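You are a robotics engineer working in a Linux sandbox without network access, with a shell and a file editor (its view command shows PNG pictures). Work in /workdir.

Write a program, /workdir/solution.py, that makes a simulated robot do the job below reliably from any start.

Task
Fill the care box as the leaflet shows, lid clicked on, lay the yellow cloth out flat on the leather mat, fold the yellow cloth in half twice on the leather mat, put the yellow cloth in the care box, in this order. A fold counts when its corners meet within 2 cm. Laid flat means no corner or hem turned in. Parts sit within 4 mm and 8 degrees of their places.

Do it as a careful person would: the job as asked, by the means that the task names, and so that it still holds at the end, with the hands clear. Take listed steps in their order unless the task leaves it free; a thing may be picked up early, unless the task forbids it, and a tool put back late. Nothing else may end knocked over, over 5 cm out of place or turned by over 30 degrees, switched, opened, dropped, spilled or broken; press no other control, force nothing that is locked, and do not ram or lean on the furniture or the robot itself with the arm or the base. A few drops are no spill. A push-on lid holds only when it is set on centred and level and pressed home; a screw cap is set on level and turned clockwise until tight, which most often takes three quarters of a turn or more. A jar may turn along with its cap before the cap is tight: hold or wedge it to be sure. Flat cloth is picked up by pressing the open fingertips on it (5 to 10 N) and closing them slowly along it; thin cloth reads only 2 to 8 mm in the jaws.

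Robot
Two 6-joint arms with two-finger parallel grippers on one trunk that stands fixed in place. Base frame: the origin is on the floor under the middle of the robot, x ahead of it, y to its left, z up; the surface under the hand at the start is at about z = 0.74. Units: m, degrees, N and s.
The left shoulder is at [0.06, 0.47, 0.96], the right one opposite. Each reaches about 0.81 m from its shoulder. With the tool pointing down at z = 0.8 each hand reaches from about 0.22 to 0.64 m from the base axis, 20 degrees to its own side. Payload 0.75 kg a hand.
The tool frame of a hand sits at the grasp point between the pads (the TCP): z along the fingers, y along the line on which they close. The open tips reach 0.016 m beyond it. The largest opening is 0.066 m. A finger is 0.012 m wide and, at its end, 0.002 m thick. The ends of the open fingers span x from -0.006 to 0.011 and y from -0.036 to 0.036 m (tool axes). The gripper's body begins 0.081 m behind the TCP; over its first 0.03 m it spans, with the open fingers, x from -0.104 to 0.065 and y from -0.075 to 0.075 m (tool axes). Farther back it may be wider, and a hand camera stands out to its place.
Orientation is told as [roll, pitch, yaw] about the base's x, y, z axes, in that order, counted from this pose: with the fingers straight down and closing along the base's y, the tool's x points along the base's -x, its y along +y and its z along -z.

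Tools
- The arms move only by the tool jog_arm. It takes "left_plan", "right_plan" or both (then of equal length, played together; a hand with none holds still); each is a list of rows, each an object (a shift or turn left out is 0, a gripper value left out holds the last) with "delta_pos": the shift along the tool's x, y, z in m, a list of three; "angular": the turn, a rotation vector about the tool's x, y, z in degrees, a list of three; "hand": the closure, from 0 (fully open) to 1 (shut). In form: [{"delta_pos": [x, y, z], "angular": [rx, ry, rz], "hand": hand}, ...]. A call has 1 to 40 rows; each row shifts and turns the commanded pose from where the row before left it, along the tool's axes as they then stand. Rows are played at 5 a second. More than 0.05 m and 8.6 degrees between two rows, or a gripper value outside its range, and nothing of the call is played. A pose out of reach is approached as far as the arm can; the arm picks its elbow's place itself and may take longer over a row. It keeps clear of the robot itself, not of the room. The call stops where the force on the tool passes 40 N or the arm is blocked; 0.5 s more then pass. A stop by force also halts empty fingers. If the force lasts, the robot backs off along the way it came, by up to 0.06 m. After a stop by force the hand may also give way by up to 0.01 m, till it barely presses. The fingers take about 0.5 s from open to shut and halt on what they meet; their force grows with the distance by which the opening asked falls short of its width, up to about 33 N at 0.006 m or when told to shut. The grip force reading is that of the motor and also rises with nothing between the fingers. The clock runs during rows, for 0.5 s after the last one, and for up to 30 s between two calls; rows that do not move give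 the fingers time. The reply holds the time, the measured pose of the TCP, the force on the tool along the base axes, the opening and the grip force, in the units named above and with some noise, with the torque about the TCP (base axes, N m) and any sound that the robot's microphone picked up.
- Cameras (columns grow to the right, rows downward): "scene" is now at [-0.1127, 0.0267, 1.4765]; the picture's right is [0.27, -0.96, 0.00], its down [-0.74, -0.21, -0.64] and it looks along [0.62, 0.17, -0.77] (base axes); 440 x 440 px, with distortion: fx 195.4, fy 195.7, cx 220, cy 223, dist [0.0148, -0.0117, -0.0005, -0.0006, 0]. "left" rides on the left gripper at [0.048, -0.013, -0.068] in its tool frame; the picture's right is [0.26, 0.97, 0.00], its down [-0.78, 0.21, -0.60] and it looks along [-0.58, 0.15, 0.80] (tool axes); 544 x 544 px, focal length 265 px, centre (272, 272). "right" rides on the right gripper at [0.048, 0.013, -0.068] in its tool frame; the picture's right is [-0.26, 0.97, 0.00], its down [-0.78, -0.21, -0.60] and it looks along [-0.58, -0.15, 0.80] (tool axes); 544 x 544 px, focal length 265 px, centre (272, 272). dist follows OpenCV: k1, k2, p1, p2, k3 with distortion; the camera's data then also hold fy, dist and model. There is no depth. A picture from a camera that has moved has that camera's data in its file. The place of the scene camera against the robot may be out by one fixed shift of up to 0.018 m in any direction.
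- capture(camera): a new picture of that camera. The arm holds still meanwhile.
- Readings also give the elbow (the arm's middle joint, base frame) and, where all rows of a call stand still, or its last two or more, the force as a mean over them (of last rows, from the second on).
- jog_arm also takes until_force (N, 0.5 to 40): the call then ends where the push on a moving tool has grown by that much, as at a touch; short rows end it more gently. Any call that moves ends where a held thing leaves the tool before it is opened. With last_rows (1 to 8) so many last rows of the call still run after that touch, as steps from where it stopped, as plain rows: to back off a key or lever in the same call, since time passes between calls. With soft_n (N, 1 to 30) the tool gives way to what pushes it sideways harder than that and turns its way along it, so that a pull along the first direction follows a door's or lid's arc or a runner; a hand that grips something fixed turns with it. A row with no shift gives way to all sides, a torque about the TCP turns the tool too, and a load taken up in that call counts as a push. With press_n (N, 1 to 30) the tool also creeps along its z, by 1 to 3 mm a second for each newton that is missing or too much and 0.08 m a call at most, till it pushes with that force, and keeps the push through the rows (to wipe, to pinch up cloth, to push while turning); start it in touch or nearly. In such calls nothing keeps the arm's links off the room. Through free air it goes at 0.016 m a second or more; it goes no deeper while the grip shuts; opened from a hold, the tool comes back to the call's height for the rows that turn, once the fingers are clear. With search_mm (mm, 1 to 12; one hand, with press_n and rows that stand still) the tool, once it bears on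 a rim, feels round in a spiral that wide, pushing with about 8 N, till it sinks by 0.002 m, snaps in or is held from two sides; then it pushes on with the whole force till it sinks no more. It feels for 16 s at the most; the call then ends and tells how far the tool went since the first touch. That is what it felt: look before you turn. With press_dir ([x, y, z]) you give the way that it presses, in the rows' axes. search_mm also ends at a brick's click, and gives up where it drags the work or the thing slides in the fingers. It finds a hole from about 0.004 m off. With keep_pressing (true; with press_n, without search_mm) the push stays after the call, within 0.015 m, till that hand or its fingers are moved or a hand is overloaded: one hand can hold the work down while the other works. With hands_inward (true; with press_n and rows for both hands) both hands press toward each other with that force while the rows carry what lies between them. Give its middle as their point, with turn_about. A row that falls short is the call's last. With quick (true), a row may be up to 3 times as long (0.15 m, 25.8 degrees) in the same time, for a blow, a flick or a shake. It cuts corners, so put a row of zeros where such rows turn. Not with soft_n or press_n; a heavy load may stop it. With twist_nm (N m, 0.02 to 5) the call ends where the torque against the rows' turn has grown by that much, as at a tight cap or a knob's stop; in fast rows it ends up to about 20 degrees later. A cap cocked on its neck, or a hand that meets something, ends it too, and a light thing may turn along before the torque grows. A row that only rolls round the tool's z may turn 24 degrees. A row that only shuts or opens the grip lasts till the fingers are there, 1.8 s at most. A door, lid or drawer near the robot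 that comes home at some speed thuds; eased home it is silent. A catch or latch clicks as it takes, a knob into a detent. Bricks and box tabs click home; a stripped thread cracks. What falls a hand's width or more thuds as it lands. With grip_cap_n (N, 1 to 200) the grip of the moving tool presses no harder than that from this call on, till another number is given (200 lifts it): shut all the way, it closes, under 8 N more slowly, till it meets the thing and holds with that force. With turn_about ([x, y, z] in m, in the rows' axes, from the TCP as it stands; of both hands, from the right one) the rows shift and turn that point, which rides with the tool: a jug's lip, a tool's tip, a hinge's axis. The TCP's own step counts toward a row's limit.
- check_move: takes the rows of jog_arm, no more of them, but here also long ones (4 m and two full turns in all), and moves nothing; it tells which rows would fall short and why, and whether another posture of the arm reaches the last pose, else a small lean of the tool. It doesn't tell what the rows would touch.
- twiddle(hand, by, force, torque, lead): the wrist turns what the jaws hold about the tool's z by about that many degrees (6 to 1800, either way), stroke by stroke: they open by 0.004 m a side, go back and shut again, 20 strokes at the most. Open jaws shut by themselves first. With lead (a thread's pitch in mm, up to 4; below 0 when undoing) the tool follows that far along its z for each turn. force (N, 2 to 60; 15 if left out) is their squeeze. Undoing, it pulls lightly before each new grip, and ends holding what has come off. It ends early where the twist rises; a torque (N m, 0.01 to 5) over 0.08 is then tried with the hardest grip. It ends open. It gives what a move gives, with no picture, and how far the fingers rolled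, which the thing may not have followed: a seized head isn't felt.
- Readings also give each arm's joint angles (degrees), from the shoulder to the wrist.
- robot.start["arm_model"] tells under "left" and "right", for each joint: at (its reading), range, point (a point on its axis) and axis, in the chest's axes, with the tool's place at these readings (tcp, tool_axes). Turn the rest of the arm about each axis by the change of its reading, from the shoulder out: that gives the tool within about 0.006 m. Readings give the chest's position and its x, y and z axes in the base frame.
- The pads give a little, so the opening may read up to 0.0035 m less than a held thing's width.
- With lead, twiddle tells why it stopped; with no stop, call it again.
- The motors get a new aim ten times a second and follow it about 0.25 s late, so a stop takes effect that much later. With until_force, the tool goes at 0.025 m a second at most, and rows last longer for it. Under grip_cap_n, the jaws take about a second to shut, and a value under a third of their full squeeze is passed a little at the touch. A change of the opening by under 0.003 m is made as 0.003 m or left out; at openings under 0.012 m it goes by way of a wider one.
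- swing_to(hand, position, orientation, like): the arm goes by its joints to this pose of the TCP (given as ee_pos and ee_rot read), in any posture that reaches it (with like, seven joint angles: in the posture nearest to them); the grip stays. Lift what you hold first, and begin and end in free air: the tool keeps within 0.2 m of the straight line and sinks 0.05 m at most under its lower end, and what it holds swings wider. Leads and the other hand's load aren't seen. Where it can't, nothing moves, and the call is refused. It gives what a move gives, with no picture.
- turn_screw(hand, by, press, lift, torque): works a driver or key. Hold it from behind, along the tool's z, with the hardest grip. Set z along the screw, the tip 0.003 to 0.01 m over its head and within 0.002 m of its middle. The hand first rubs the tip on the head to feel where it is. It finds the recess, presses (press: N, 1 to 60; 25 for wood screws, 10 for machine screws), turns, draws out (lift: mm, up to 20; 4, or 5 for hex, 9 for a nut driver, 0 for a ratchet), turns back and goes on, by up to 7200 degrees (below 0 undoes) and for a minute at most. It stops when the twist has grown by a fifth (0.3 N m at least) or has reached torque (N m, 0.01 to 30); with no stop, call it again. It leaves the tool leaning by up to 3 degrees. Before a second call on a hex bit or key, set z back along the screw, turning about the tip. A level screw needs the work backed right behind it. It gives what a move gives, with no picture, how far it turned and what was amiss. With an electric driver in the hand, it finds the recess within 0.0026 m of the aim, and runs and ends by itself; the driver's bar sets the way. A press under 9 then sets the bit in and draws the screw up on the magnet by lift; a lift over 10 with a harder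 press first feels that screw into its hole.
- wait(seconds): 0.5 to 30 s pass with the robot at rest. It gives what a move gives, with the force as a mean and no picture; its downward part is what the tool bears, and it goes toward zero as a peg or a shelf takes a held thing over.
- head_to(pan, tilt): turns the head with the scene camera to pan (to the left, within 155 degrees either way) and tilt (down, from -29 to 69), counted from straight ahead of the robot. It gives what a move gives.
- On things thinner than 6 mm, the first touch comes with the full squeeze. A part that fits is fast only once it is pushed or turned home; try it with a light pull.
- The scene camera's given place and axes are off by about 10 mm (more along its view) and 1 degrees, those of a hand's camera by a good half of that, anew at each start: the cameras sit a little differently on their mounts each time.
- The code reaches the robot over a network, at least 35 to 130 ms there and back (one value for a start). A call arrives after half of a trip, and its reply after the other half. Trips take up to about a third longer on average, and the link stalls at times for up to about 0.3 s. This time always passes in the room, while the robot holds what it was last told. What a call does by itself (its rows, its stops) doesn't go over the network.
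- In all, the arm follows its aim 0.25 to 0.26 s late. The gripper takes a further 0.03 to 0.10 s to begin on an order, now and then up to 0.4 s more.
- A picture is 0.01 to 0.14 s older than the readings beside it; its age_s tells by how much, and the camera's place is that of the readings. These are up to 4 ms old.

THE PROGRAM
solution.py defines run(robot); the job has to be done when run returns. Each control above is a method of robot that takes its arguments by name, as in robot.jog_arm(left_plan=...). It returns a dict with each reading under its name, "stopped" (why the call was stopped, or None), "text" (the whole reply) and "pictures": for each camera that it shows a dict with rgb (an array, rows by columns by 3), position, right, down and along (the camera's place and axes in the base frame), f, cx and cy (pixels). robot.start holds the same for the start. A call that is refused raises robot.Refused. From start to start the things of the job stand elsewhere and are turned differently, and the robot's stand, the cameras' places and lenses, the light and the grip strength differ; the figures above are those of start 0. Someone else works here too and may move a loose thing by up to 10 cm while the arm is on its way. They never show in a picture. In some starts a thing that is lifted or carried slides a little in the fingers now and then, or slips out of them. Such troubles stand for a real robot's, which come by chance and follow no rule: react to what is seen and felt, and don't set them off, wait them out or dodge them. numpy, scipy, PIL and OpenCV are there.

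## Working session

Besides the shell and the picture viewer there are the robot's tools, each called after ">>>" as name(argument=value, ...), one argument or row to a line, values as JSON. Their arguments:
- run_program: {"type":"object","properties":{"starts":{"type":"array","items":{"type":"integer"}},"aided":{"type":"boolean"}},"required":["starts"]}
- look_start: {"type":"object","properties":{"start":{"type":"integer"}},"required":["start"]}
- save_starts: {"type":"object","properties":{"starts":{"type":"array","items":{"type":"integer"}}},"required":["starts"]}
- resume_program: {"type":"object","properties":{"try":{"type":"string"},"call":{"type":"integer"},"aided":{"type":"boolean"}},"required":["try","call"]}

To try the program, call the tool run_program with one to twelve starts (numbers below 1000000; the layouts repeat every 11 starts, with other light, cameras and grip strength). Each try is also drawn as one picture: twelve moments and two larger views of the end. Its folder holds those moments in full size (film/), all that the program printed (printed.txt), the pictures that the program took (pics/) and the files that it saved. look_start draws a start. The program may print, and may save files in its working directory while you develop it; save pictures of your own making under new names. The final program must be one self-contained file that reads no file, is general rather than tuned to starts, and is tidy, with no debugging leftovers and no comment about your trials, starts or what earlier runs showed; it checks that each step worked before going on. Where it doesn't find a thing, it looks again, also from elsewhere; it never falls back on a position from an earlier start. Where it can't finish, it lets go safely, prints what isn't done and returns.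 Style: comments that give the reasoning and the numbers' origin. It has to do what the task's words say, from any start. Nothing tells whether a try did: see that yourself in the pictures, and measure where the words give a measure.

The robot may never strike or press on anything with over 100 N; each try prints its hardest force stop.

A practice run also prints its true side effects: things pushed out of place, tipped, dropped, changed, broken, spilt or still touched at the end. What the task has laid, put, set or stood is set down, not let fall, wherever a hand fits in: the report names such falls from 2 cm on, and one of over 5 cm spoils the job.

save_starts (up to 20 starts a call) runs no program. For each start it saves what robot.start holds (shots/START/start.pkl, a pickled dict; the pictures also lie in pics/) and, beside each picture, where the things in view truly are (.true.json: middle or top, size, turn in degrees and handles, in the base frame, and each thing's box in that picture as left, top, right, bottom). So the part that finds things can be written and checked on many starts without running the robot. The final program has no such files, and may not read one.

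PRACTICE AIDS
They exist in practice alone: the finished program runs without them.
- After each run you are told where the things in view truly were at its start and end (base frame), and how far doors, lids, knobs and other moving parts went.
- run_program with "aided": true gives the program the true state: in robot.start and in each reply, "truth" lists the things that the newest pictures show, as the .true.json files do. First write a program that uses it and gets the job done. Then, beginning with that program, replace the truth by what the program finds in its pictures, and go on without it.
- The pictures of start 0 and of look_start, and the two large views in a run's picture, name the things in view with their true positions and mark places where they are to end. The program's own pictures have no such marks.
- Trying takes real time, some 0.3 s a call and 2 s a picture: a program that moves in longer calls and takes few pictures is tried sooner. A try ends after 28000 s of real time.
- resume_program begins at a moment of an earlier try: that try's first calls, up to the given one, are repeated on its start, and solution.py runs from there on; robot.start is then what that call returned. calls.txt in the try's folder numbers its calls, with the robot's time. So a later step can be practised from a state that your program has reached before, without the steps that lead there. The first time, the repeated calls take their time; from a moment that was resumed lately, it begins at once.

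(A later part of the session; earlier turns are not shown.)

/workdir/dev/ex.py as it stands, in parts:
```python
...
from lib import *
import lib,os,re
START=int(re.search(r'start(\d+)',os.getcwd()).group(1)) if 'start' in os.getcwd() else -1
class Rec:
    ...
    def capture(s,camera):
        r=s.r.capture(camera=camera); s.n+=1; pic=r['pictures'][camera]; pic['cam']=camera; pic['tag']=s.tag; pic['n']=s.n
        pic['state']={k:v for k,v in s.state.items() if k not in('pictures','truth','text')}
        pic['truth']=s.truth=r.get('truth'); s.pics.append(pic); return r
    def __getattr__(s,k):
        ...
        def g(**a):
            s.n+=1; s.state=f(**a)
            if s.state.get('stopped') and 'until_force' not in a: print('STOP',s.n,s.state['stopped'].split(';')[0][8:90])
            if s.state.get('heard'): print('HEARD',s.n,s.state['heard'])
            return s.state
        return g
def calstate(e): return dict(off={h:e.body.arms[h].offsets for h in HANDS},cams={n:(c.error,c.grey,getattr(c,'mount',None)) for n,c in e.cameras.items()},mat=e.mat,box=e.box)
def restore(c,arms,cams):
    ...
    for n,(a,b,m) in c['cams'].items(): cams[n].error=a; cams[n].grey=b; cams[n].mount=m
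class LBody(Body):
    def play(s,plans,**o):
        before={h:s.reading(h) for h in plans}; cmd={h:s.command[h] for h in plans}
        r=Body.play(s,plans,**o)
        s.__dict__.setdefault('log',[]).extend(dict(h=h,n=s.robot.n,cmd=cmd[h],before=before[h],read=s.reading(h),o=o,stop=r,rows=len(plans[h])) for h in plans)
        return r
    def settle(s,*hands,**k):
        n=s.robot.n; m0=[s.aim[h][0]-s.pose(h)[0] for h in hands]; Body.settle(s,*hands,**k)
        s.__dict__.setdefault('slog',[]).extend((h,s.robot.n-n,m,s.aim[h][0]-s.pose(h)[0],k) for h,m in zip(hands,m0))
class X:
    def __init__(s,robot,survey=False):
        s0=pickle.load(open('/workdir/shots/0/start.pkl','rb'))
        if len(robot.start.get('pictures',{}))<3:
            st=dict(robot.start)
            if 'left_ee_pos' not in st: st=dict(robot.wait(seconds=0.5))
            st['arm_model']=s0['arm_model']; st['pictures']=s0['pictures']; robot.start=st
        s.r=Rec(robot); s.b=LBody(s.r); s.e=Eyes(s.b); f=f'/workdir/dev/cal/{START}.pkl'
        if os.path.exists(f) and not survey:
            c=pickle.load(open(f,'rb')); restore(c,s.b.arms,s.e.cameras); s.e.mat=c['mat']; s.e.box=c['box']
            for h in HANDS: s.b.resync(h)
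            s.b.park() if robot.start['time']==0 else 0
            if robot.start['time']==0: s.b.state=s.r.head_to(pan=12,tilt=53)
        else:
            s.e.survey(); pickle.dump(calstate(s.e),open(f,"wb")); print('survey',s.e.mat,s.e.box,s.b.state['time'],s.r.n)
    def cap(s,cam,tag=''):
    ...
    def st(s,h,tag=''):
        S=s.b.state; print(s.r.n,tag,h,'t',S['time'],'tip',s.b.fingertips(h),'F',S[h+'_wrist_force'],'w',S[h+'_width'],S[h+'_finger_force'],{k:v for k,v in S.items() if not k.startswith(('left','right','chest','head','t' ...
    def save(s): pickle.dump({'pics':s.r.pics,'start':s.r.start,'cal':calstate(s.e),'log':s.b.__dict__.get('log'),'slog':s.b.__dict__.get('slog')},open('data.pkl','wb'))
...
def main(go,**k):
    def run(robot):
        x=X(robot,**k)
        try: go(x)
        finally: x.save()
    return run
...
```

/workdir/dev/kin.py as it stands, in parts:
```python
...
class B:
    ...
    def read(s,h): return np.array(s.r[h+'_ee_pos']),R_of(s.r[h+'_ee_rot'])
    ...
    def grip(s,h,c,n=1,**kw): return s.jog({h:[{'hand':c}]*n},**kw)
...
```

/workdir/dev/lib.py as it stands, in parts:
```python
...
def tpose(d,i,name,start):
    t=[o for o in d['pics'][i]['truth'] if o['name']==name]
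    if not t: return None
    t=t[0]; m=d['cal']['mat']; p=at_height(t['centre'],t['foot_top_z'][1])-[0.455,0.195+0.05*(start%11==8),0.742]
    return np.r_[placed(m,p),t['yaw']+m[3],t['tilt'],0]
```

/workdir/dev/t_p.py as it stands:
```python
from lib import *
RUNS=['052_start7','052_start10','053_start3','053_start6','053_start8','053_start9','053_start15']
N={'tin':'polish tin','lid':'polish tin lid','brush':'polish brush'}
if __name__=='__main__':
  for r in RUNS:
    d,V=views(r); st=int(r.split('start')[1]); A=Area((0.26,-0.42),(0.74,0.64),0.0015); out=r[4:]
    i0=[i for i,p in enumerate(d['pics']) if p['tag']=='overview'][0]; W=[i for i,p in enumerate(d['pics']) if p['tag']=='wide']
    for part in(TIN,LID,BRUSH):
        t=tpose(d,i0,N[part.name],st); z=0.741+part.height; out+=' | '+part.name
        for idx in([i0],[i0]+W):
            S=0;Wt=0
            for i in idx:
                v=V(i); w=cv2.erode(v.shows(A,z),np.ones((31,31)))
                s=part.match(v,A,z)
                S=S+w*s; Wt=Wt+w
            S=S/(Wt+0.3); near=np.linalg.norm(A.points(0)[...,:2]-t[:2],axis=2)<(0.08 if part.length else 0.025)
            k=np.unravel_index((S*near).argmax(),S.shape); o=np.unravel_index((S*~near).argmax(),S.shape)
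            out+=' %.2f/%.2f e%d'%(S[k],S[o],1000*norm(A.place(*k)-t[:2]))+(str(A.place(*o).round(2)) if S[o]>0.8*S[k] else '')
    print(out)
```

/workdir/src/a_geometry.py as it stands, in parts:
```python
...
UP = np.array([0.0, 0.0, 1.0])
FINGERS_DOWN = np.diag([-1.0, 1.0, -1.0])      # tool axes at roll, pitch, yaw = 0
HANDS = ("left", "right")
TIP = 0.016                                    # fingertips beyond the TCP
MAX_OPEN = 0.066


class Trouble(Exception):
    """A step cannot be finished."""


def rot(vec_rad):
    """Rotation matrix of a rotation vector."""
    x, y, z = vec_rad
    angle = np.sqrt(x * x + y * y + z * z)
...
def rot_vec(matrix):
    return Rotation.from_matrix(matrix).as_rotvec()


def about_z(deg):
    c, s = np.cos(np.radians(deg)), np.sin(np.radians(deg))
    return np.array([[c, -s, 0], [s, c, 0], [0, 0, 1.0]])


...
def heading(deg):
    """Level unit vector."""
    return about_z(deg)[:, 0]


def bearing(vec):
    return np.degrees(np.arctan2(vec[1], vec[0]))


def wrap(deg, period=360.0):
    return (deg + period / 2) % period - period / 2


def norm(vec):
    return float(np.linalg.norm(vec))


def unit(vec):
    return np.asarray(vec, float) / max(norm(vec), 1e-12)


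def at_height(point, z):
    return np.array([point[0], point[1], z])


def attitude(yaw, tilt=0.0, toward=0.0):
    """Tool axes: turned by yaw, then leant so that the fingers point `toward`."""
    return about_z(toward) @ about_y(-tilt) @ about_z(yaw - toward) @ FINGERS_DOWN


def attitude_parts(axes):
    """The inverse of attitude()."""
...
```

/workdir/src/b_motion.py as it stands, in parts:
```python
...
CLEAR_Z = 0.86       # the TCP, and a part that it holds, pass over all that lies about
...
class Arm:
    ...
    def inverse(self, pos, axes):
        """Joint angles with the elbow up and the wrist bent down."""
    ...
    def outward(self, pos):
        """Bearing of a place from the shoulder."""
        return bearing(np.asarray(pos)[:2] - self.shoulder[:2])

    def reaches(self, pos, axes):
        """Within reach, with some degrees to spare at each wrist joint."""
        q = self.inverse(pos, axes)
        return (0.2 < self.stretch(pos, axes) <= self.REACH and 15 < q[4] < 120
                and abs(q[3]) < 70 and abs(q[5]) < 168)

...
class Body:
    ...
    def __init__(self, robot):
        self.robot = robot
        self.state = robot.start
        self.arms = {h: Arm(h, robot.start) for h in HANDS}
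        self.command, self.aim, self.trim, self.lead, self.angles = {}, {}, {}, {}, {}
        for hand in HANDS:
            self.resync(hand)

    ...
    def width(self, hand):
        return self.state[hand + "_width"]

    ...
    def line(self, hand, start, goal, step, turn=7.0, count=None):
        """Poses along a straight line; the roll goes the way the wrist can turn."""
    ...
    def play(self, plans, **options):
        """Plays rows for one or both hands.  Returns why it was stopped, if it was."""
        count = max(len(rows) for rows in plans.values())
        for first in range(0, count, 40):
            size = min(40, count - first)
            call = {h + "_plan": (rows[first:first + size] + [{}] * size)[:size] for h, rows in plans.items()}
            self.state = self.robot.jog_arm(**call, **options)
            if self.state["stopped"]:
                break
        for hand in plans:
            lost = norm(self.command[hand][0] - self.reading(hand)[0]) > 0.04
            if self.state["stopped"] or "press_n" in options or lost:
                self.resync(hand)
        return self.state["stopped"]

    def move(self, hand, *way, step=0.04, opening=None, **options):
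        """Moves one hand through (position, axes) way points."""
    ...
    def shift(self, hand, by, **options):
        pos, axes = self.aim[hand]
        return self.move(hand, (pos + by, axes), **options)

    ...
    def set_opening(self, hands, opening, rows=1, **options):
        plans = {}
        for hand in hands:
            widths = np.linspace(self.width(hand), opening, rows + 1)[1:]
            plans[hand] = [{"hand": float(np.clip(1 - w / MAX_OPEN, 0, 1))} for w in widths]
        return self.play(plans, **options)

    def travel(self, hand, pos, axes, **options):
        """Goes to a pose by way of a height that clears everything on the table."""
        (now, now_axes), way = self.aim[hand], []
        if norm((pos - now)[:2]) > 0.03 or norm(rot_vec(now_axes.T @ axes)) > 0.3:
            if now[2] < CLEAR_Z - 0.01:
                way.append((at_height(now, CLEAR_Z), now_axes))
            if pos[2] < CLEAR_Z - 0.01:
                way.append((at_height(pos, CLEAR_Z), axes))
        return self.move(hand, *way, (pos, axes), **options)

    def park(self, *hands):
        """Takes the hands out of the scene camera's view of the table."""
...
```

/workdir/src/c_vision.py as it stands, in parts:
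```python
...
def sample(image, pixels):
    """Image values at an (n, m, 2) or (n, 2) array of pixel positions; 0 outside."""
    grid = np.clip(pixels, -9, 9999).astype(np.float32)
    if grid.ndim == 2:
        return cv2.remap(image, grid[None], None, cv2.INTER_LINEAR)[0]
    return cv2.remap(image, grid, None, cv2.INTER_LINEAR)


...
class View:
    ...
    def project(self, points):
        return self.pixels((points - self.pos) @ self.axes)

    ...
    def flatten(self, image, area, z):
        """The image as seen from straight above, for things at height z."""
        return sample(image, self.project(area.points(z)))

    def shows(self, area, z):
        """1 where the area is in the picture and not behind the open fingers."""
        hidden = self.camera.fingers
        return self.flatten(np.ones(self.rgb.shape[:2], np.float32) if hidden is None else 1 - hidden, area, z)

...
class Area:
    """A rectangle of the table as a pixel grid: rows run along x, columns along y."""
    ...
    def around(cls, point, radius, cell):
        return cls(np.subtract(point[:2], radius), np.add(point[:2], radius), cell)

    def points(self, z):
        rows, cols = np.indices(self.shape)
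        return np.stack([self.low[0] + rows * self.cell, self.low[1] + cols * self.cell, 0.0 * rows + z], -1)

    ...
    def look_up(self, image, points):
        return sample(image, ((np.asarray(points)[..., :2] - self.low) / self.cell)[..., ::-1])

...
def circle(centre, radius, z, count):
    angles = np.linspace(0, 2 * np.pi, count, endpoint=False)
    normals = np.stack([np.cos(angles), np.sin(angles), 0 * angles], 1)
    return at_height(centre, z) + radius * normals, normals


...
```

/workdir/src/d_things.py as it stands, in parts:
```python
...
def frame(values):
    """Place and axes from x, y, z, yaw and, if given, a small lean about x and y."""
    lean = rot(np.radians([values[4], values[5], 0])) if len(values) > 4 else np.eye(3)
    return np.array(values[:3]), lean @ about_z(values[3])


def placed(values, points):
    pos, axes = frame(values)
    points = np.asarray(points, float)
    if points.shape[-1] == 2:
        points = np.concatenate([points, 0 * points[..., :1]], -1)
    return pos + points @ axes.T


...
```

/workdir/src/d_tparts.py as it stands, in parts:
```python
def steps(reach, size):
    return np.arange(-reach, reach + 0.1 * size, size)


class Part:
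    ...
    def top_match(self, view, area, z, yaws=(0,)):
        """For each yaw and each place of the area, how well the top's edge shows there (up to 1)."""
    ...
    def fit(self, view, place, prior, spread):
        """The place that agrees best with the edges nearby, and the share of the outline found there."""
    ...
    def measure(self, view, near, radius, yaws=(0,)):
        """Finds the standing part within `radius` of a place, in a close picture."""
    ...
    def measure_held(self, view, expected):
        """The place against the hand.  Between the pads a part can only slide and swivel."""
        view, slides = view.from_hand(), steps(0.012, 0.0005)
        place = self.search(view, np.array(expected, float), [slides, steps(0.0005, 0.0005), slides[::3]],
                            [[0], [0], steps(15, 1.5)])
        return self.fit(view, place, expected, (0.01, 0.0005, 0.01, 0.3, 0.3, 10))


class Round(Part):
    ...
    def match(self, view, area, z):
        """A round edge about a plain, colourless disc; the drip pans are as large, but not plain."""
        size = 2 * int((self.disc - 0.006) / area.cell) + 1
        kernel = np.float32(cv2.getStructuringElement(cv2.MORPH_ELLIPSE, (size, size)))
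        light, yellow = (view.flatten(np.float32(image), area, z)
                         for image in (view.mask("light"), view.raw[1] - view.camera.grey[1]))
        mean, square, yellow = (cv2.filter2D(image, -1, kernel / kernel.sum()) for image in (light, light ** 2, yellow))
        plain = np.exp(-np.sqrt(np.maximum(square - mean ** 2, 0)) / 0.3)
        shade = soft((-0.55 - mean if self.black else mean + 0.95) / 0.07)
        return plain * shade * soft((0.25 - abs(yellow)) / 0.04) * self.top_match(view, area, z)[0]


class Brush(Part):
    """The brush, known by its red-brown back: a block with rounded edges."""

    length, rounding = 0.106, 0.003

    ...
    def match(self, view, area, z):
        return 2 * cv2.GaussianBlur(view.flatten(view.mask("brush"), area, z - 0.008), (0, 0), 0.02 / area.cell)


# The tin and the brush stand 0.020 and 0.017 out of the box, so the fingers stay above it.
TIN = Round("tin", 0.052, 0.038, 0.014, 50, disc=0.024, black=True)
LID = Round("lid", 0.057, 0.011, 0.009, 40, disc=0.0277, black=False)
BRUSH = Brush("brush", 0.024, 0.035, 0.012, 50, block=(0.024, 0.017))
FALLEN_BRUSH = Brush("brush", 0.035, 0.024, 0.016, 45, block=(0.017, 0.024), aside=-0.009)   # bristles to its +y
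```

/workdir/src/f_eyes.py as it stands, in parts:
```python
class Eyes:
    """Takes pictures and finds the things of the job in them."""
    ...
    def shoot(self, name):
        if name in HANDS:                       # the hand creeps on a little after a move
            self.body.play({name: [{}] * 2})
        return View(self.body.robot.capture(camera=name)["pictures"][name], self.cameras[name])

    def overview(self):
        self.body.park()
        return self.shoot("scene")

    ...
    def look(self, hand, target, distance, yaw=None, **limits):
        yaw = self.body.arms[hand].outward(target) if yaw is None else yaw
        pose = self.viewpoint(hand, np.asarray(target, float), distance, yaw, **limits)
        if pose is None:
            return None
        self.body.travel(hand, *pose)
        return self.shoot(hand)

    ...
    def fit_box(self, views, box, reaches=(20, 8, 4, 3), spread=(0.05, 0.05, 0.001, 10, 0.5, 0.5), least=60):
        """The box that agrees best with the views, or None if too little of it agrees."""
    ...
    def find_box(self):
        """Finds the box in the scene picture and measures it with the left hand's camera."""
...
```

```bash
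cd /workdir; python3 - <<'E'
s=open('src/a_geometry.py').read()
s=s.replace('''    """A step cannot be finished."""
''','''    """A step cannot be finished."""


class Miss(Exception):
    """One attempt at a step went wrong; the step is begun again."""
''')
s=s.replace("MAX_OPEN = 0.066\n","PAD = np.array([0.004, 0.0, TIP])              # the middle between the fingertips, in tool axes\nMAX_OPEN = 0.066\n")
s+='''def at_tips(point, axes):
    """The pose that has its fingertips at a point."""
    return np.asarray(point, float) - axes @ PAD, axes


def raised(pose, by):
    return pose[0] + by * UP, pose[1]


'''
open('src/a_geometry.py','w').write(s)
s=open('src/b_motion.py').read()
s=s.replace('''    def travel(self''','''    def shut(self, hand, force):
        """Closes the fingers and returns the width of what they meet."""
        self.play({hand: [{"hand": 1.0}]}, grip_cap_n=force)
        self.play({hand: [{}]})
        return self.width(hand)

    def press(self, hand, force, rows, **options):
        """Plays rows while the hand presses straight down."""
        down = self.pose(hand)[1].T @ -UP
        return self.play({hand: rows}, press_n=force, press_dir=down.tolist(), **options)

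    def lower(self, hand, pose, above=0.004, within=0.001):
        """Comes down to a pose, squaring up the hand a little above it."""
        stopped = self.move(hand, raised(pose, above), step=0.02)
        self.settle(hand, within=within)
        return stopped or self.move(hand, pose, step=0.006)

    def back_off(self, *hands):
        """Lets go without flinging anything, and rises clear."""
        for hand in hands:
            self.set_opening([hand], min(self.width(hand) + 0.014, MAX_OPEN))
            if self.aim[hand][0][2] < CLEAR_Z - 0.01:
                self.move(hand, (at_height(self.aim[hand][0], CLEAR_Z), self.aim[hand][1]), step=0.02)
        self.set_opening(hands, MAX_OPEN, grip_cap_n=200)

    def travel(self''')
s=s.replace('''            if self.state["stopped"]:
                break
        for hand in plans:''','''            self.heard += self.state.get("heard") or ""
            if self.state["stopped"]:
                break
        for hand in plans:''').replace("        self.state = robot.start\n","        self.state, self.heard = robot.start, \"\"\n")
open('src/b_motion.py','w').write(s)
s=open('src/f_eyes.py').read()
s=s.rstrip()+'''

    def ground(self, point):
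        """The height of what a thing stands on at this place."""
        def within(thing, middle, size):
            return (abs(((np.array(point[:2]) - thing[:2]) @ about_z(thing[3])[:2, :2]) - middle) < size / 2).all()
        if within(self.box, 0, BOX_SIZE):
            return self.box[2] - (BOX_HEIGHT - BOX_FLOOR) * within(self.box, TRAY, TRAY_SIZE)
        return self.mat[2] - MAT_THICK * (not within(self.mat, 0, MAT_SIZE))

    def wide_views(self):
        views = []
        for hand, target, yaws in (("right", [0.55, -0.12], (0, 70)), ("left", [0.55, 0.12], (-20,)),
                                   ("left", [0.45, 0.45], (0,))):
            views += [self.look(hand, at_height(target, TABLE_Z), 0.33, yaw) for yaw in yaws]
            self.body.park()
        return [view for view in views if view]

    def candidates(self, part, views, count=3):
        """The likeliest places of a part, on the table or on the box, best first."""
        area, found = Area((0.26, -0.42), (0.74, 0.68), 0.0015), []
        for z in (self.mat[2] + part.height, self.box[2] + part.height):
            weights = [cv2.erode(view.shows(area, z), np.ones((31, 31))) for view in views]
            score = sum(w * part.match(view, area, z) for w, view in zip(weights, views)) / (sum(weights) + 0.3)
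            for cell in np.argwhere((score == ndimage.maximum_filter(score, 41)) & (score > 0.1)):
                place = area.place(*cell)
                if abs(self.ground(place) + part.height - z) < 0.01:
                    found.append((score[tuple(cell)], np.array([*place, self.ground(place) + part.height, 0, 0, 0])))
        places = [place for _, place in sorted(found, key=lambda f: -f[0])[:count]]
        if part.length:                         # the way it points, from the spread of its colour
            for place in places:
                near = Area.around(place, 0.08, 0.002)
                mask = sum(view.flatten(view.mask("brush"), near, place[2] - 0.008) for view in views)
                spread = np.cov(near.points(0)[..., :2].reshape(-1, 2).T, aweights=mask.ravel() ** 2 + 1e-9)
                place[3] = bearing(np.linalg.eigh(spread)[1][:, 1])
        return places

    def identify(self, part, view, near):
        """The part's form (a brush may have fallen) and place in a close picture, or None."""
        area, best = Area.around(near, 0.11, 0.0015), (0.0, None)
        score = part.match(view, area, near[2]) * (np.linalg.norm(area.points(near[2]) - near[:3], axis=2) < 0.05)
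        spot = area.place(*np.unravel_index(score.argmax(), score.shape))
        forms = ((BRUSH, 180), (FALLEN_BRUSH, 360)) if part.length else ((part, 1),)
        for lift in (0, 0.008, -0.008, 0.016, -0.016):          # it may lie on the cloth, or in a recess
            for form, turn in forms:
                top = at_height(spot, self.ground(spot) + form.height + lift)
                place, share = form.measure(view, top, 0.035, range(0, turn, 4))
                share *= form.looks_right(view, place)
                if share > best[0] + 0.1 * (lift != 0):
                    best = share, (form, place)
            if best[0] > 0.6:
                break
        return best[1] if best[0] > 0.4 else None


'''
open('src/f_eyes.py','w').write(s)
s=open('src/d_tparts.py').read()
s=s.replace('''self.top_match(view, area, z)[0]

''','''self.top_match(view, area, z)[0]

    def looks_right(self, view, place):
        """1 if the inside of the outline is as it should be, less if not."""
        return min(self.match(view, Area.around(place, 0.045, 0.001), place[2])[35:56, 35:56].max() / 0.35, 1) ** 2

''')
s=s.replace('''0.02 / area.cell)

''','''0.02 / area.cell)

    def looks_right(self, view, place):
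        """1 if black bristles, or the back in front of them, are seen where they should be."""
        offset = -2 * self.middle * [0, 1, 0] + [0, 0, -0.012] if self.middle[1] else [0, 0, -0.027]
        tufts = placed(place, np.array(offset) * [1, 0.6, 1] + np.outer(steps(0.04, 0.004), [1, 0, 0]))
        black, red = (sample(view.mask(name), view.project(tufts)) for name in ("dark", "reddish"))
        return float(np.mean(black if self.middle[1] else np.maximum(black, red))) ** 0.5

''')
open('src/d_tparts.py','w').write(s)
E
cat > src/h_kit.py <<'E'
# ----------------------------------------------------------------------------
# Filling the box
# ----------------------------------------------------------------------------
# The lowest spots of a leaning hand, in tool axes: its camera, its body's edge, its fingers' backs.
HAND_SPOTS = np.array([[0.07, y, -0.055] for y in (-0.025, 0, 0.025)]
                      + [[0.065, y, -0.081] for y in steps(0.075, 0.03)]
                      + [[0.004, side * (0.036 + 0.4 * s), TIP - s] for side in (1, -1) for s in (0, 0.02, 0.04)])
CLUTTER_TOP = 0.057      # above the table: the heap of cloth and the candle arm


def grip_pose(part, place, axes):
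    """The pose in which the fingers cross the part's middle, their lower corners clear of the table."""
    tilt = np.radians(attitude_parts(axes)[1])
    hold = min(part.hold, part.height - 0.001 - 0.005 * np.sin(tilt))
    return at_tips(place[:3] - hold * UP + unit(at_height(axes[:, 2], 0)) * hold / 2 * np.tan(tilt), axes)


class Clutter:
    """Where tall things stand, by a scene picture."""

    def __init__(self, view):
        self.view, self.area = view, TABLE_AREA
        tall = view.mask("dark") + view.mask("brush") + view.mask("cloth")
        self.tall = np.float32(view.flatten(tall, self.area, TABLE_Z + 0.02) > 0.5)
        self.tall[:int(0.04 / self.area.cell)] = 0           # the dark floor before the table

    def lift_over(self, points, part, place):
        """How far the points have to rise to clear all but the part itself."""
        local = (points - place[:3]) @ about_z(place[3])
        own = np.hypot(np.maximum(abs(local[:, 0]) - (part.length or 0) / 2, 0), local[:, 1]) < part.width / 2 + 0.025
        under = (self.area.look_up(self.tall, points) > 0.3) & ~own
        return np.max(TABLE_Z + CLUTTER_TOP - points[under, 2], initial=0.0)


class Kit:
    """Clears the mat of the box, and puts the tin, its lid and the brush into it."""

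    def __init__(self, body, eyes):
        self.body, self.eyes = body, eyes
        self.clutter = self.stand = None
        self.last_seen = {}

    # -- the box ---------------------------------------------------------------
    def place_box(self):
        """Slides the box to the mat's left side, recesses away from the robot, all in the left arm's reach."""
        body, eyes = self.body, self.eyes
        goal = np.array([0.45, eyes.mat[1] + MAT_SIZE[1] / 2 + BOX_SIZE[0] / 2 + 0.017, 0, -90])
        for _ in range(6):
            box = eyes.find_box()
            gap = np.r_[goal[:2] - box[:2], 0, wrap(goal[3] - box[3])]
            if norm(gap[:2]) < 0.015 and abs(gap[3]) < 5:
                return
            way = self.box_drag(box, gap)
            body.travel("left", *raised(way[0], 0.035), opening=0.03)
            body.settle("left")
            if not body.lower("left", way[0], above=0.015) and 0.003 < body.shut("left", 200) < 0.009:
                body.move("left", *(raised(pose, 0.002) for pose in way[1:]), step=0.015)
                body.settle("left")
            body.back_off("left")
        raise Trouble("the box could not be moved off the mat")

    def box_drag(self, box, gap):
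        """Poses of a hand that holds one of the tray's walls, for as much of the way as it reaches."""
        arm = self.body.arms["left"]
        walls = [([side * 0.105, 0], 90) for side in (1, -1)] + [([0, -0.142], 0)]
        for share in (1.0, 0.5, 0.25):
            ways = []
            for (wall, across), flip in itertools.product(walls, (0, 180)):
                way = []
                for t in np.linspace(0, share, 13):
                    # It turns before it is quite there, so that its corners keep off the side bench.
                    now = box[:4] + gap * [t, t * t if gap[1] > 0 else t, 0, min(1.25 * t, 1)]
                    way.append(at_tips(placed(now, [*wall, -0.012]), attitude(now[3] + across + flip)))
                rolls = np.array([arm.inverse(*pose)[5] for pose in way])
                if all(arm.reaches(*pose) for pose in way) and abs(np.diff(rolls)).max() < 90:
                    ways.append((abs(rolls).max() + 100 * (across == 0), way))
            if ways:
                return min(ways, key=lambda way: way[0])[1]
        raise Trouble("the box is out of reach")

    # -- taking a part ---------------------------------------------------------
    def look_round(self):
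        """Notes the clutter, and a free spot on the mat where both hands can reach."""
        view = self.eyes.overview()
        self.clutter = Clutter(view)
        edge, z = self.eyes.mat[1] - MAT_SIZE[1] / 2, self.eyes.mat[2]
        spots = [np.array([x, edge + y, z]) for x, y in ((0.41, 0.055), (0.34, 0.09), (0.41, 0.12), (0.34, 0.16))]
        free = [sample(view.mask("mat"), view.project(np.r_[circle(spot, 0.04, z, 12)[0], circle(spot, 0.02, z, 6)[0]]))
                .mean() > 0.85 for spot in spots]
        self.stand = spots[np.argmax(free)]
        return view

    def stand_pose(self, hand, part, tilt):
        out = self.body.arms[hand].outward(self.stand)
        return grip_pose(part, self.stand + part.height * UP, attitude(out, tilt, out))

    def best_grip(self, part, place):
        """The left hand upright if it reaches.  Else a hand leans, about its closing line only."""
        options, arm = [], self.body.arms["left"]
        yaws = place[3] + np.array([0, 180]) if part.length else arm.outward(place) + steps(60, 20)
        for yaw in yaws:
            pose = grip_pose(part, place, attitude(yaw))
            if arm.reaches(*pose) and arm.reaches(*raised(pose, 0.05)):
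                # A fallen brush is taken with its bristles to the hand's left, as stand_up() needs.
                wrong = part is FALLEN_BRUSH and yaw != place[3]
                options.append((0.05 * abs(wrap(yaw - arm.outward(place))) + 30 * wrong - 60, "left", pose))
        for (hand, arm), off in itertools.product(self.body.arms.items(), range(-60, 61, 5)):
            toward = arm.outward(place) + off
            skew = abs(wrap(toward - place[3], 180)) if part.length else 0     # the fingers turn it as they shut
            for tilt in range(2, part.steepest + 1 if skew <= 50 else 0):
                pose = grip_pose(part, place, attitude(toward, tilt, toward))
                if arm.reaches(*pose) and arm.reaches(*self.stand_pose(hand, part, tilt)):
                    options.append((tilt + 0.1 * abs(off) + 0.35 * skew, hand, pose))
                    break
        if not options:
            raise Miss(f"the {part.name} is out of reach")
        return min(options, key=lambda o: o[0] + 1500 * self.clutter.lift_over(
            o[2][0] + HAND_SPOTS @ o[2][1].T, part, place))[1:]

    def hover(self, part, place):
        """Looks at the part from right above its grip.  Returns its form and place, the hand and its pose."""
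        body, form, hand = self.body, part, None
        for _ in range(4):
            before, (hand, pose) = hand, self.best_grip(form, place)
            if before not in (None, hand):
                body.park(before)
            body.travel(hand, *raised(pose, form.hold + 0.04), opening=MAX_OPEN)
            found = self.eyes.identify(part, self.eyes.shoot(hand), place)
            if found is None:
                break
            form, place = found
            new_hand, new_pose = self.best_grip(form, place)
            if new_hand == hand and norm(new_pose[0] - pose[0]) < 0.015 and norm(rot_vec(new_pose[1] @ pose[1].T)) < 0.4:
                return form, place, hand, new_pose
        body.park()
        return None

    def find(self, part):
        """Tries where the part was last seen, then the scene picture, then the hand cameras' wider views."""
        def places():
            if part.name in self.last_seen:
                yield self.last_seen.pop(part.name)
            yield from self.eyes.candidates(part, [self.look_round()], 2)
            yield from self.eyes.candidates(part, self.eyes.wide_views() + [self.look_round()], 4)
        for place in places():
            try:
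                found = self.hover(part, place)
            except Miss:
                continue
            if found:
                return found
        raise Miss(f"the {part.name} was not found within reach")

    def holds(self, hand, part):
        # The pads give, so the opening reads up to 0.0035 less than the width.
        return -0.0035 < self.body.width(hand) - part.width < 0.001 and self.body.state[hand + "_finger_force"] > 8

    def take(self, hand, part, pose):
        body = self.body
        body.move(hand, raised(pose, part.hold + 0.012), step=0.02)
        body.settle(hand)
        if body.lower(hand, pose):
            raise Miss(f"the fingers came down on the {part.name}")
        body.settle(hand, within=0.001, tries=2)
        body.shut(hand, 20 if part is LID else 200)
        if not self.holds(hand, part):
            raise Miss(f"the {part.name} was not gripped")

    def carry(self, hand, part, *way, step=0.025):
        if self.body.move(hand, *way, step=step) or not self.holds(hand, part):
            raise Miss(f"the {part.name} slipped")

    def set_down(self, hand, part, pose, yaw):
        body = self.body
        self.carry(hand, part, raised(pose, 0.005), step=0.015)
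        body.settle(hand, within=0.002)
        body.move(hand, raised(pose, -0.001))
        body.back_off(hand)
        self.last_seen[part.name] = np.array([*(self.stand + part.height * UP), yaw, 0, 0])
        if hand == "right":
            body.park(hand)

    def bring_near(self, hand, part, place):
        """Carries a part to the free spot, no higher than the things on the way ask for."""
        start = self.body.aim[hand]
        goal = self.stand_pose(hand, part, attitude_parts(start[1])[1])
        arm, routes = self.body.arms[hand], []
        rim = circle((0, 0), max(part.width, part.length or 0) / 2 + 0.005, 0, 12)[0]
        for bow in (0, 0.04, -0.04, 0.08):
            middle = self.body.line(hand, start, goal, 1, count=2)[0]
            middle = middle[0] + bow * unit(at_height(middle[0] - arm.shoulder, 0)), middle[1]
            poses = self.body.line(hand, start, middle, 0.02) + self.body.line(hand, middle, goal, 0.02)
            spots = [np.r_[pos + HAND_SPOTS @ axes.T, at_height(pos, TABLE_Z) + rim] for pos, axes in poses]
            lift = max(self.clutter.lift_over(np.concatenate(spots), part, place), 0.011,
                       max(self.eyes.ground(pos) for pos, _ in poses) - TABLE_Z + 0.009)
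            if bow == 0 or arm.reaches(*middle):
                routes.append((lift + 0.05 * abs(bow), [raised(pose, lift) for pose in (start, middle, goal)]))
        self.carry(hand, part, *min(routes, key=lambda route: route[0])[1])
        self.set_down(hand, part, goal, attitude_parts(goal[1])[0])

    def stand_up(self, place, pose):
        """Rights a fallen brush: each hand rolls 45 degrees, and the right one takes its back from the left."""
        body, yaw = self.body, attitude_parts(pose[1])[0]
        if abs(wrap(yaw - place[3])) > 90:      # the wrist cannot turn to it yet
            self.take("left", FALLEN_BRUSH, pose)
            return self.bring_near("left", FALLEN_BRUSH, place)
        self.take("left", FALLEN_BRUSH, (pose[0] + 0.025 * heading(yaw), pose[1]))
        top, rolled = self.stand + 0.05 * UP, attitude(0, 45, -90)
        lying = rolled @ FINGERS_DOWN           # the fallen brush's axes, as held
        held = at_tips(top + lying @ [0.025, 0, -FALLEN_BRUSH.hold], rolled)
        self.carry("left", FALLEN_BRUSH, raised(body.aim["left"], 0.03), raised(held, 0.01), held)
        body.settle("left")
        back = top + lying @ [-0.025, -FALLEN_BRUSH.width / 2, -FALLEN_BRUSH.height / 2]
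        standing, leant = attitude(0, 45, 90) @ FINGERS_DOWN, attitude(0, 25, 0)
        meet = at_tips(back + standing @ [0, 0, -BRUSH.hold], standing @ leant)
        away = meet[0] + 0.05 * standing[:, 2], meet[1]
        body.travel("right", *away, opening=0.05)
        body.settle("right")
        body.move("right", meet, step=0.012)
        body.settle("right")
        body.shut("right", 200)
        if not self.holds("right", BRUSH):
            body.set_opening(["right"], 0.05)
            body.move("right", away, step=0.015)
            body.park("right")
            self.set_down("left", FALLEN_BRUSH, grip_pose(FALLEN_BRUSH, self.stand + [0.025, 0, 0.024], attitude(0)), 0)
            raise Miss("the brush was not handed over")
        body.set_opening(["left"], 0.055)
        body.shift("left", 0.06 * lying[:, 2], step=0.015)
        body.park("left")
        out = body.arms["right"].outward(self.stand)
        goal = grip_pose(BRUSH, self.stand + BRUSH.height * UP - 0.025 * heading(out), attitude(out, 25, out))
        self.carry("right", BRUSH, raised(goal, 0.02))
        return self.set_down("right", BRUSH, goal, out)

    def fetch(self, part):
        """Ends with the part upright in the left hand."""
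        for _ in range(5):
            form, place, hand, pose = self.find(part)
            upright = attitude_parts(pose[1])[1] < 1
            if upright and form is FALLEN_BRUSH:
                self.stand_up(place, pose)
                continue
            if upright and part.length:         # a little off its middle, both ends are in the picture
                pose = pose[0] + 0.006 * pose[1][:, 0], pose[1]
            self.take(hand, form, pose)
            if upright:
                return
            self.bring_near(hand, form, place)
        raise Miss(f"the {part.name} could not be brought within reach")

    # -- putting a part in -----------------------------------------------------
    def seat(self, part):
        """Where the middle of the part's top belongs.  The lid's top is 0.002 thick."""
        height = TIN.height + 0.002 if part is LID else part.height
        return placed(self.eyes.box, [*(SLOT if part.length else POCKET), height - BOX_HEIGHT + BOX_FLOOR + 0.001])

    def line_up(self, part, axes, above):
        """Sees the held part and the box in one picture.  Returns the pose that seats it, or None."""
        body, eyes = self.body, self.eyes
        view = eyes.shoot("left")
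        box = eyes.fit_box([view], eyes.box, (12, 6, 3), (0.004, 0.004, 0.001, 1, 0.2, 0.2), least=15)
        held, share = part.measure_held(view, [0.002 if part.length else -0.004, 0, part.hold - TIP, 0, 0, 0])
        if box is None or norm(box[:2] - eyes.box[:2]) > 0.008 or share < 0.45 or abs(held[5]) > 12:
            return None
        eyes.box = box
        axes = attitude(axes) @ FINGERS_DOWN @ frame(held)[1].T @ FINGERS_DOWN
        pose = self.seat(part) - axes @ FINGERS_DOWN @ held[:3], axes
        return pose if pose[0][2] - TIP > box[2] + 0.0005 else None       # slid up so far, the fingers would bear

    def put_in(self, part):
        body, eyes = self.body, self.eyes
        self.fetch(part)
        start, depth = body.aim["left"], 0.009 if part is LID else BOX_HEIGHT - BOX_FLOOR
        yaw = eyes.box[3] + (0 if part.length else 90)
        pose = grip_pose(part, self.seat(part), attitude(yaw))
        over = raised(pose, depth + 0.008)
        way = [(at_height(start[0], max(start[0][2] + 0.011, over[0][2])), start[1]), over]
        if start[0][1] < eyes.box[1] - 0.25:    # low over the free mat, where a slip does no harm
            near = np.array([over[0][0] - 0.05, eyes.box[1] - BOX_SIZE[0] / 2 - 0.07, start[0][2] + 0.011])
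            way = [raised(start, 0.011), (near, over[1]), (at_height(near, over[0][2]), over[1]), over]
        self.carry("left", part, *way)
        for _ in range(3):
            body.settle("left", within=0.001)
            pose = self.line_up(part, yaw, depth)
            if pose is None or not self.holds("left", part):
                break
            body.heard = ""
            body.move("left", raised(pose, depth + 0.003), step=0.004)
            body.settle("left", within=0.0005, tries=5)
            body.move("left", raised(pose, depth - 0.006), step=0.002)
            if part is LID:
                body.press("left", 12, [{}] * 5, search_mm=3)
            elif body.pose("left")[0][2] < pose[0][2] + depth - 0.0035:
                body.press("left", 4, [{}] * 8)
            if "snap" in body.heard or abs(body.pose("left")[0][2] - pose[0][2]) < 0.004:
                body.back_off("left")
                return
            self.carry("left", part, raised(pose, depth + 0.008), step=0.008)
        if self.holds("left", part):            # it sits askew in the fingers, or the box is not where it was
            goal = self.stand_pose("left", part, 0)
            self.carry("left", part, raised(body.aim["left"], 0.01), (at_height(goal[0], over[0][2]), goal[1]))
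            self.set_down("left", part, goal, attitude_parts(goal[1])[0])
        raise Miss(f"the {part.name} did not go in")

    def is_in(self, part):
        """Looks down on the part's place; a lid that is on but not home is pressed."""
        body, eyes = self.body, self.eyes
        seat, yaw = self.seat(part), eyes.box[3] + (0 if part.length else 90)
        body.travel("left", *raised(grip_pose(part, seat, attitude(yaw)), part.hold + 0.05), opening=MAX_OPEN)
        view = eyes.shoot("left")
        box = eyes.fit_box([view], eyes.box, (12, 6, 3), (0.004, 0.004, 0.001, 1, 0.2, 0.2), least=15)
        if box is None:
            return False
        eyes.box, seat = box, self.seat(part)
        place, share = part.measure(view, seat, 0.01, (box[3],))
        place, share = part.fit(view, place, [*seat, box[3], 0, 0], (0.01, 0.01, 0.005, 5, 3, 3))
        off = (place[:3] - seat) @ about_z(box[3])
        print("   check", part.name, (1000 * off).round(1), place[3:].round(1), round(share, 2))
        return share * part.looks_right(view, place) > 0.45 and norm(off[:2]) < 0.004 and abs(off[2]) < 0.0045

    def press_lid(self):
        body = self.body
        pose = at_tips(self.seat(LID), attitude(0))
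        body.travel("left", *raised(pose, 0.025), opening=0.0)
        body.lower("left", raised(pose, 0.004), above=0.006)
        body.press("left", 28, [{}] * 12)
        body.back_off("left")

    def fill(self, part):
        """Puts one part in and checks it; whatever goes wrong, it is looked for and taken afresh."""
        for _ in range(6):
            try:
                self.place_box()
                self.look_round()
                self.put_in(part)
                if part is LID and "snap" not in self.body.heard:
                    self.press_lid()
                if self.is_in(part):
                    return
                self.last_seen[part.name] = np.array([*self.seat(part), self.eyes.box[3], 0, 0])
            except Miss as miss:
                print(f"{miss}; trying again")
                self.body.back_off(*HANDS)
        raise Trouble(f"the {part.name} is not in its place")


E
cat > dev/t_kit.py <<'E'
from ex import *
import traceback
def go(x):
    k=Kit(x.b,x.e)
    for part in (TIN,LID,BRUSH):
        k.fill(part); print('IN',part.name,x.r.n)
    x.b.park()
E
cat > solution.py <<'E'
import sys; sys.path.insert(0,'/workdir/dev')
from t_kit import *
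run=main(go,survey=True)
E
python3 - <<'E'
s=open('/workdir/dev/ex.py').read()
s=s.replace("if s.state.get('stopped') and 'until_force' not in a:","if s.state.get('stopped') and 'until_force' not in a and 'search_mm' not in a:")
s=s.replace("cams={n:(c.error,c.grey,getattr(c,'mount',None)) for n,c in e.cameras.items()},","cams={n:(c.error,c.grey,getattr(c,'mount',None)) for n,c in e.cameras.items()},fingers={n:c.fingers for n,c in e.cameras.items()},")
s=s.replace("class LBody","    for n,f in c.get('fingers',{}).items(): cams[n].fingers=f\nclass LBody")
s=s.replace("pic['tag']=s.tag;","pic['tag']=s.tag or ' '.join(f.name for f in traceback.extract_stack()[-5:-2] if f.name not in('go','run','shoot'))[-22:];").replace("import lib,os,re","import lib,os,re,traceback").replace("; print('survey',s.e.mat,s.e.box,s.b.state['time'],s.r.n)","")
open('/workdir/dev/ex.py','w').write(s)
E
cd dev; cat > t_id.py <<'E'
from t_p import *
P={'tin':TIN,'lid':LID,'brush':BRUSH}
for r in RUNS[1:6]:
  d,V=views(r); st=int(r.split('start')[1]); e=Eyes.__new__(Eyes); e.mat=d['cal']['mat']; e.box=np.array([0.452,e.mat[1]+0.31,e.mat[2]+0.0205,-90,0,0]); out=r[9:]
  for i,p in enumerate(d['pics']):
    if p['tag'].startswith('hover') or (p['tag']=='done brush' and st==8):
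        name=p['tag'].split()[1]; t=tpose(d,i,N[name],st)
        if t is None: continue
        f=e.identify(P[name],V(i),t+[0.01,0.005,0,0,0,0])
        out+=' | %s %s'%(name[0],None if f is None else ('F' if f[0] is FALLEN_BRUSH else '')+str((1000*(f[1]-t)[:3]).round().astype(int))+'%.1f'%f[0].looks_right(V(i),f[1]))
  print(out)
E
time python3 t_id.py
```

```text
10 | t [-2 -1 -1]1.0 | t [ 0  0 -1]1.0 | l [-1 -3 -2]1.0 | l [0 0 0]1.0 | b [-2 -2  0]1.0 | b [-1 -2 -3]1.0
3 | t [ 2  1 -2]1.0 | t [1 1 2]1.0 | l [ 8  5 -7]1.0 | l [ 1  0 -1]1.0 | b [12  1  0]1.0 | b [1 1 2]1.0
6 | t [-1  0  0]1.0 | t [0 0 0]1.0 | l [-2 -1  1]1.0 | l None | b [-1 -1  2]1.0 | b [ 0 -1 -2]1.0
8 | t [3 0 1]1.0 | t [ 2 -1  1]1.0 | l [2 3 3]1.0 | l [ 2 -1  0]1.0 | b [0 2 2]1.0 | b F[ 16 -10 -13]1.0 | b F[1 1 0]1.0
9 | t [ 0 -2 -1]1.0 | t [0 0 1]1.0 | l [-1 -1 -2]1.0 | l [ 1  1 -1]1.0 | b [-3 -3  0]1.0 | b None
real	0m24.430s
user	0m21.419s
sys	0m0.964s
```

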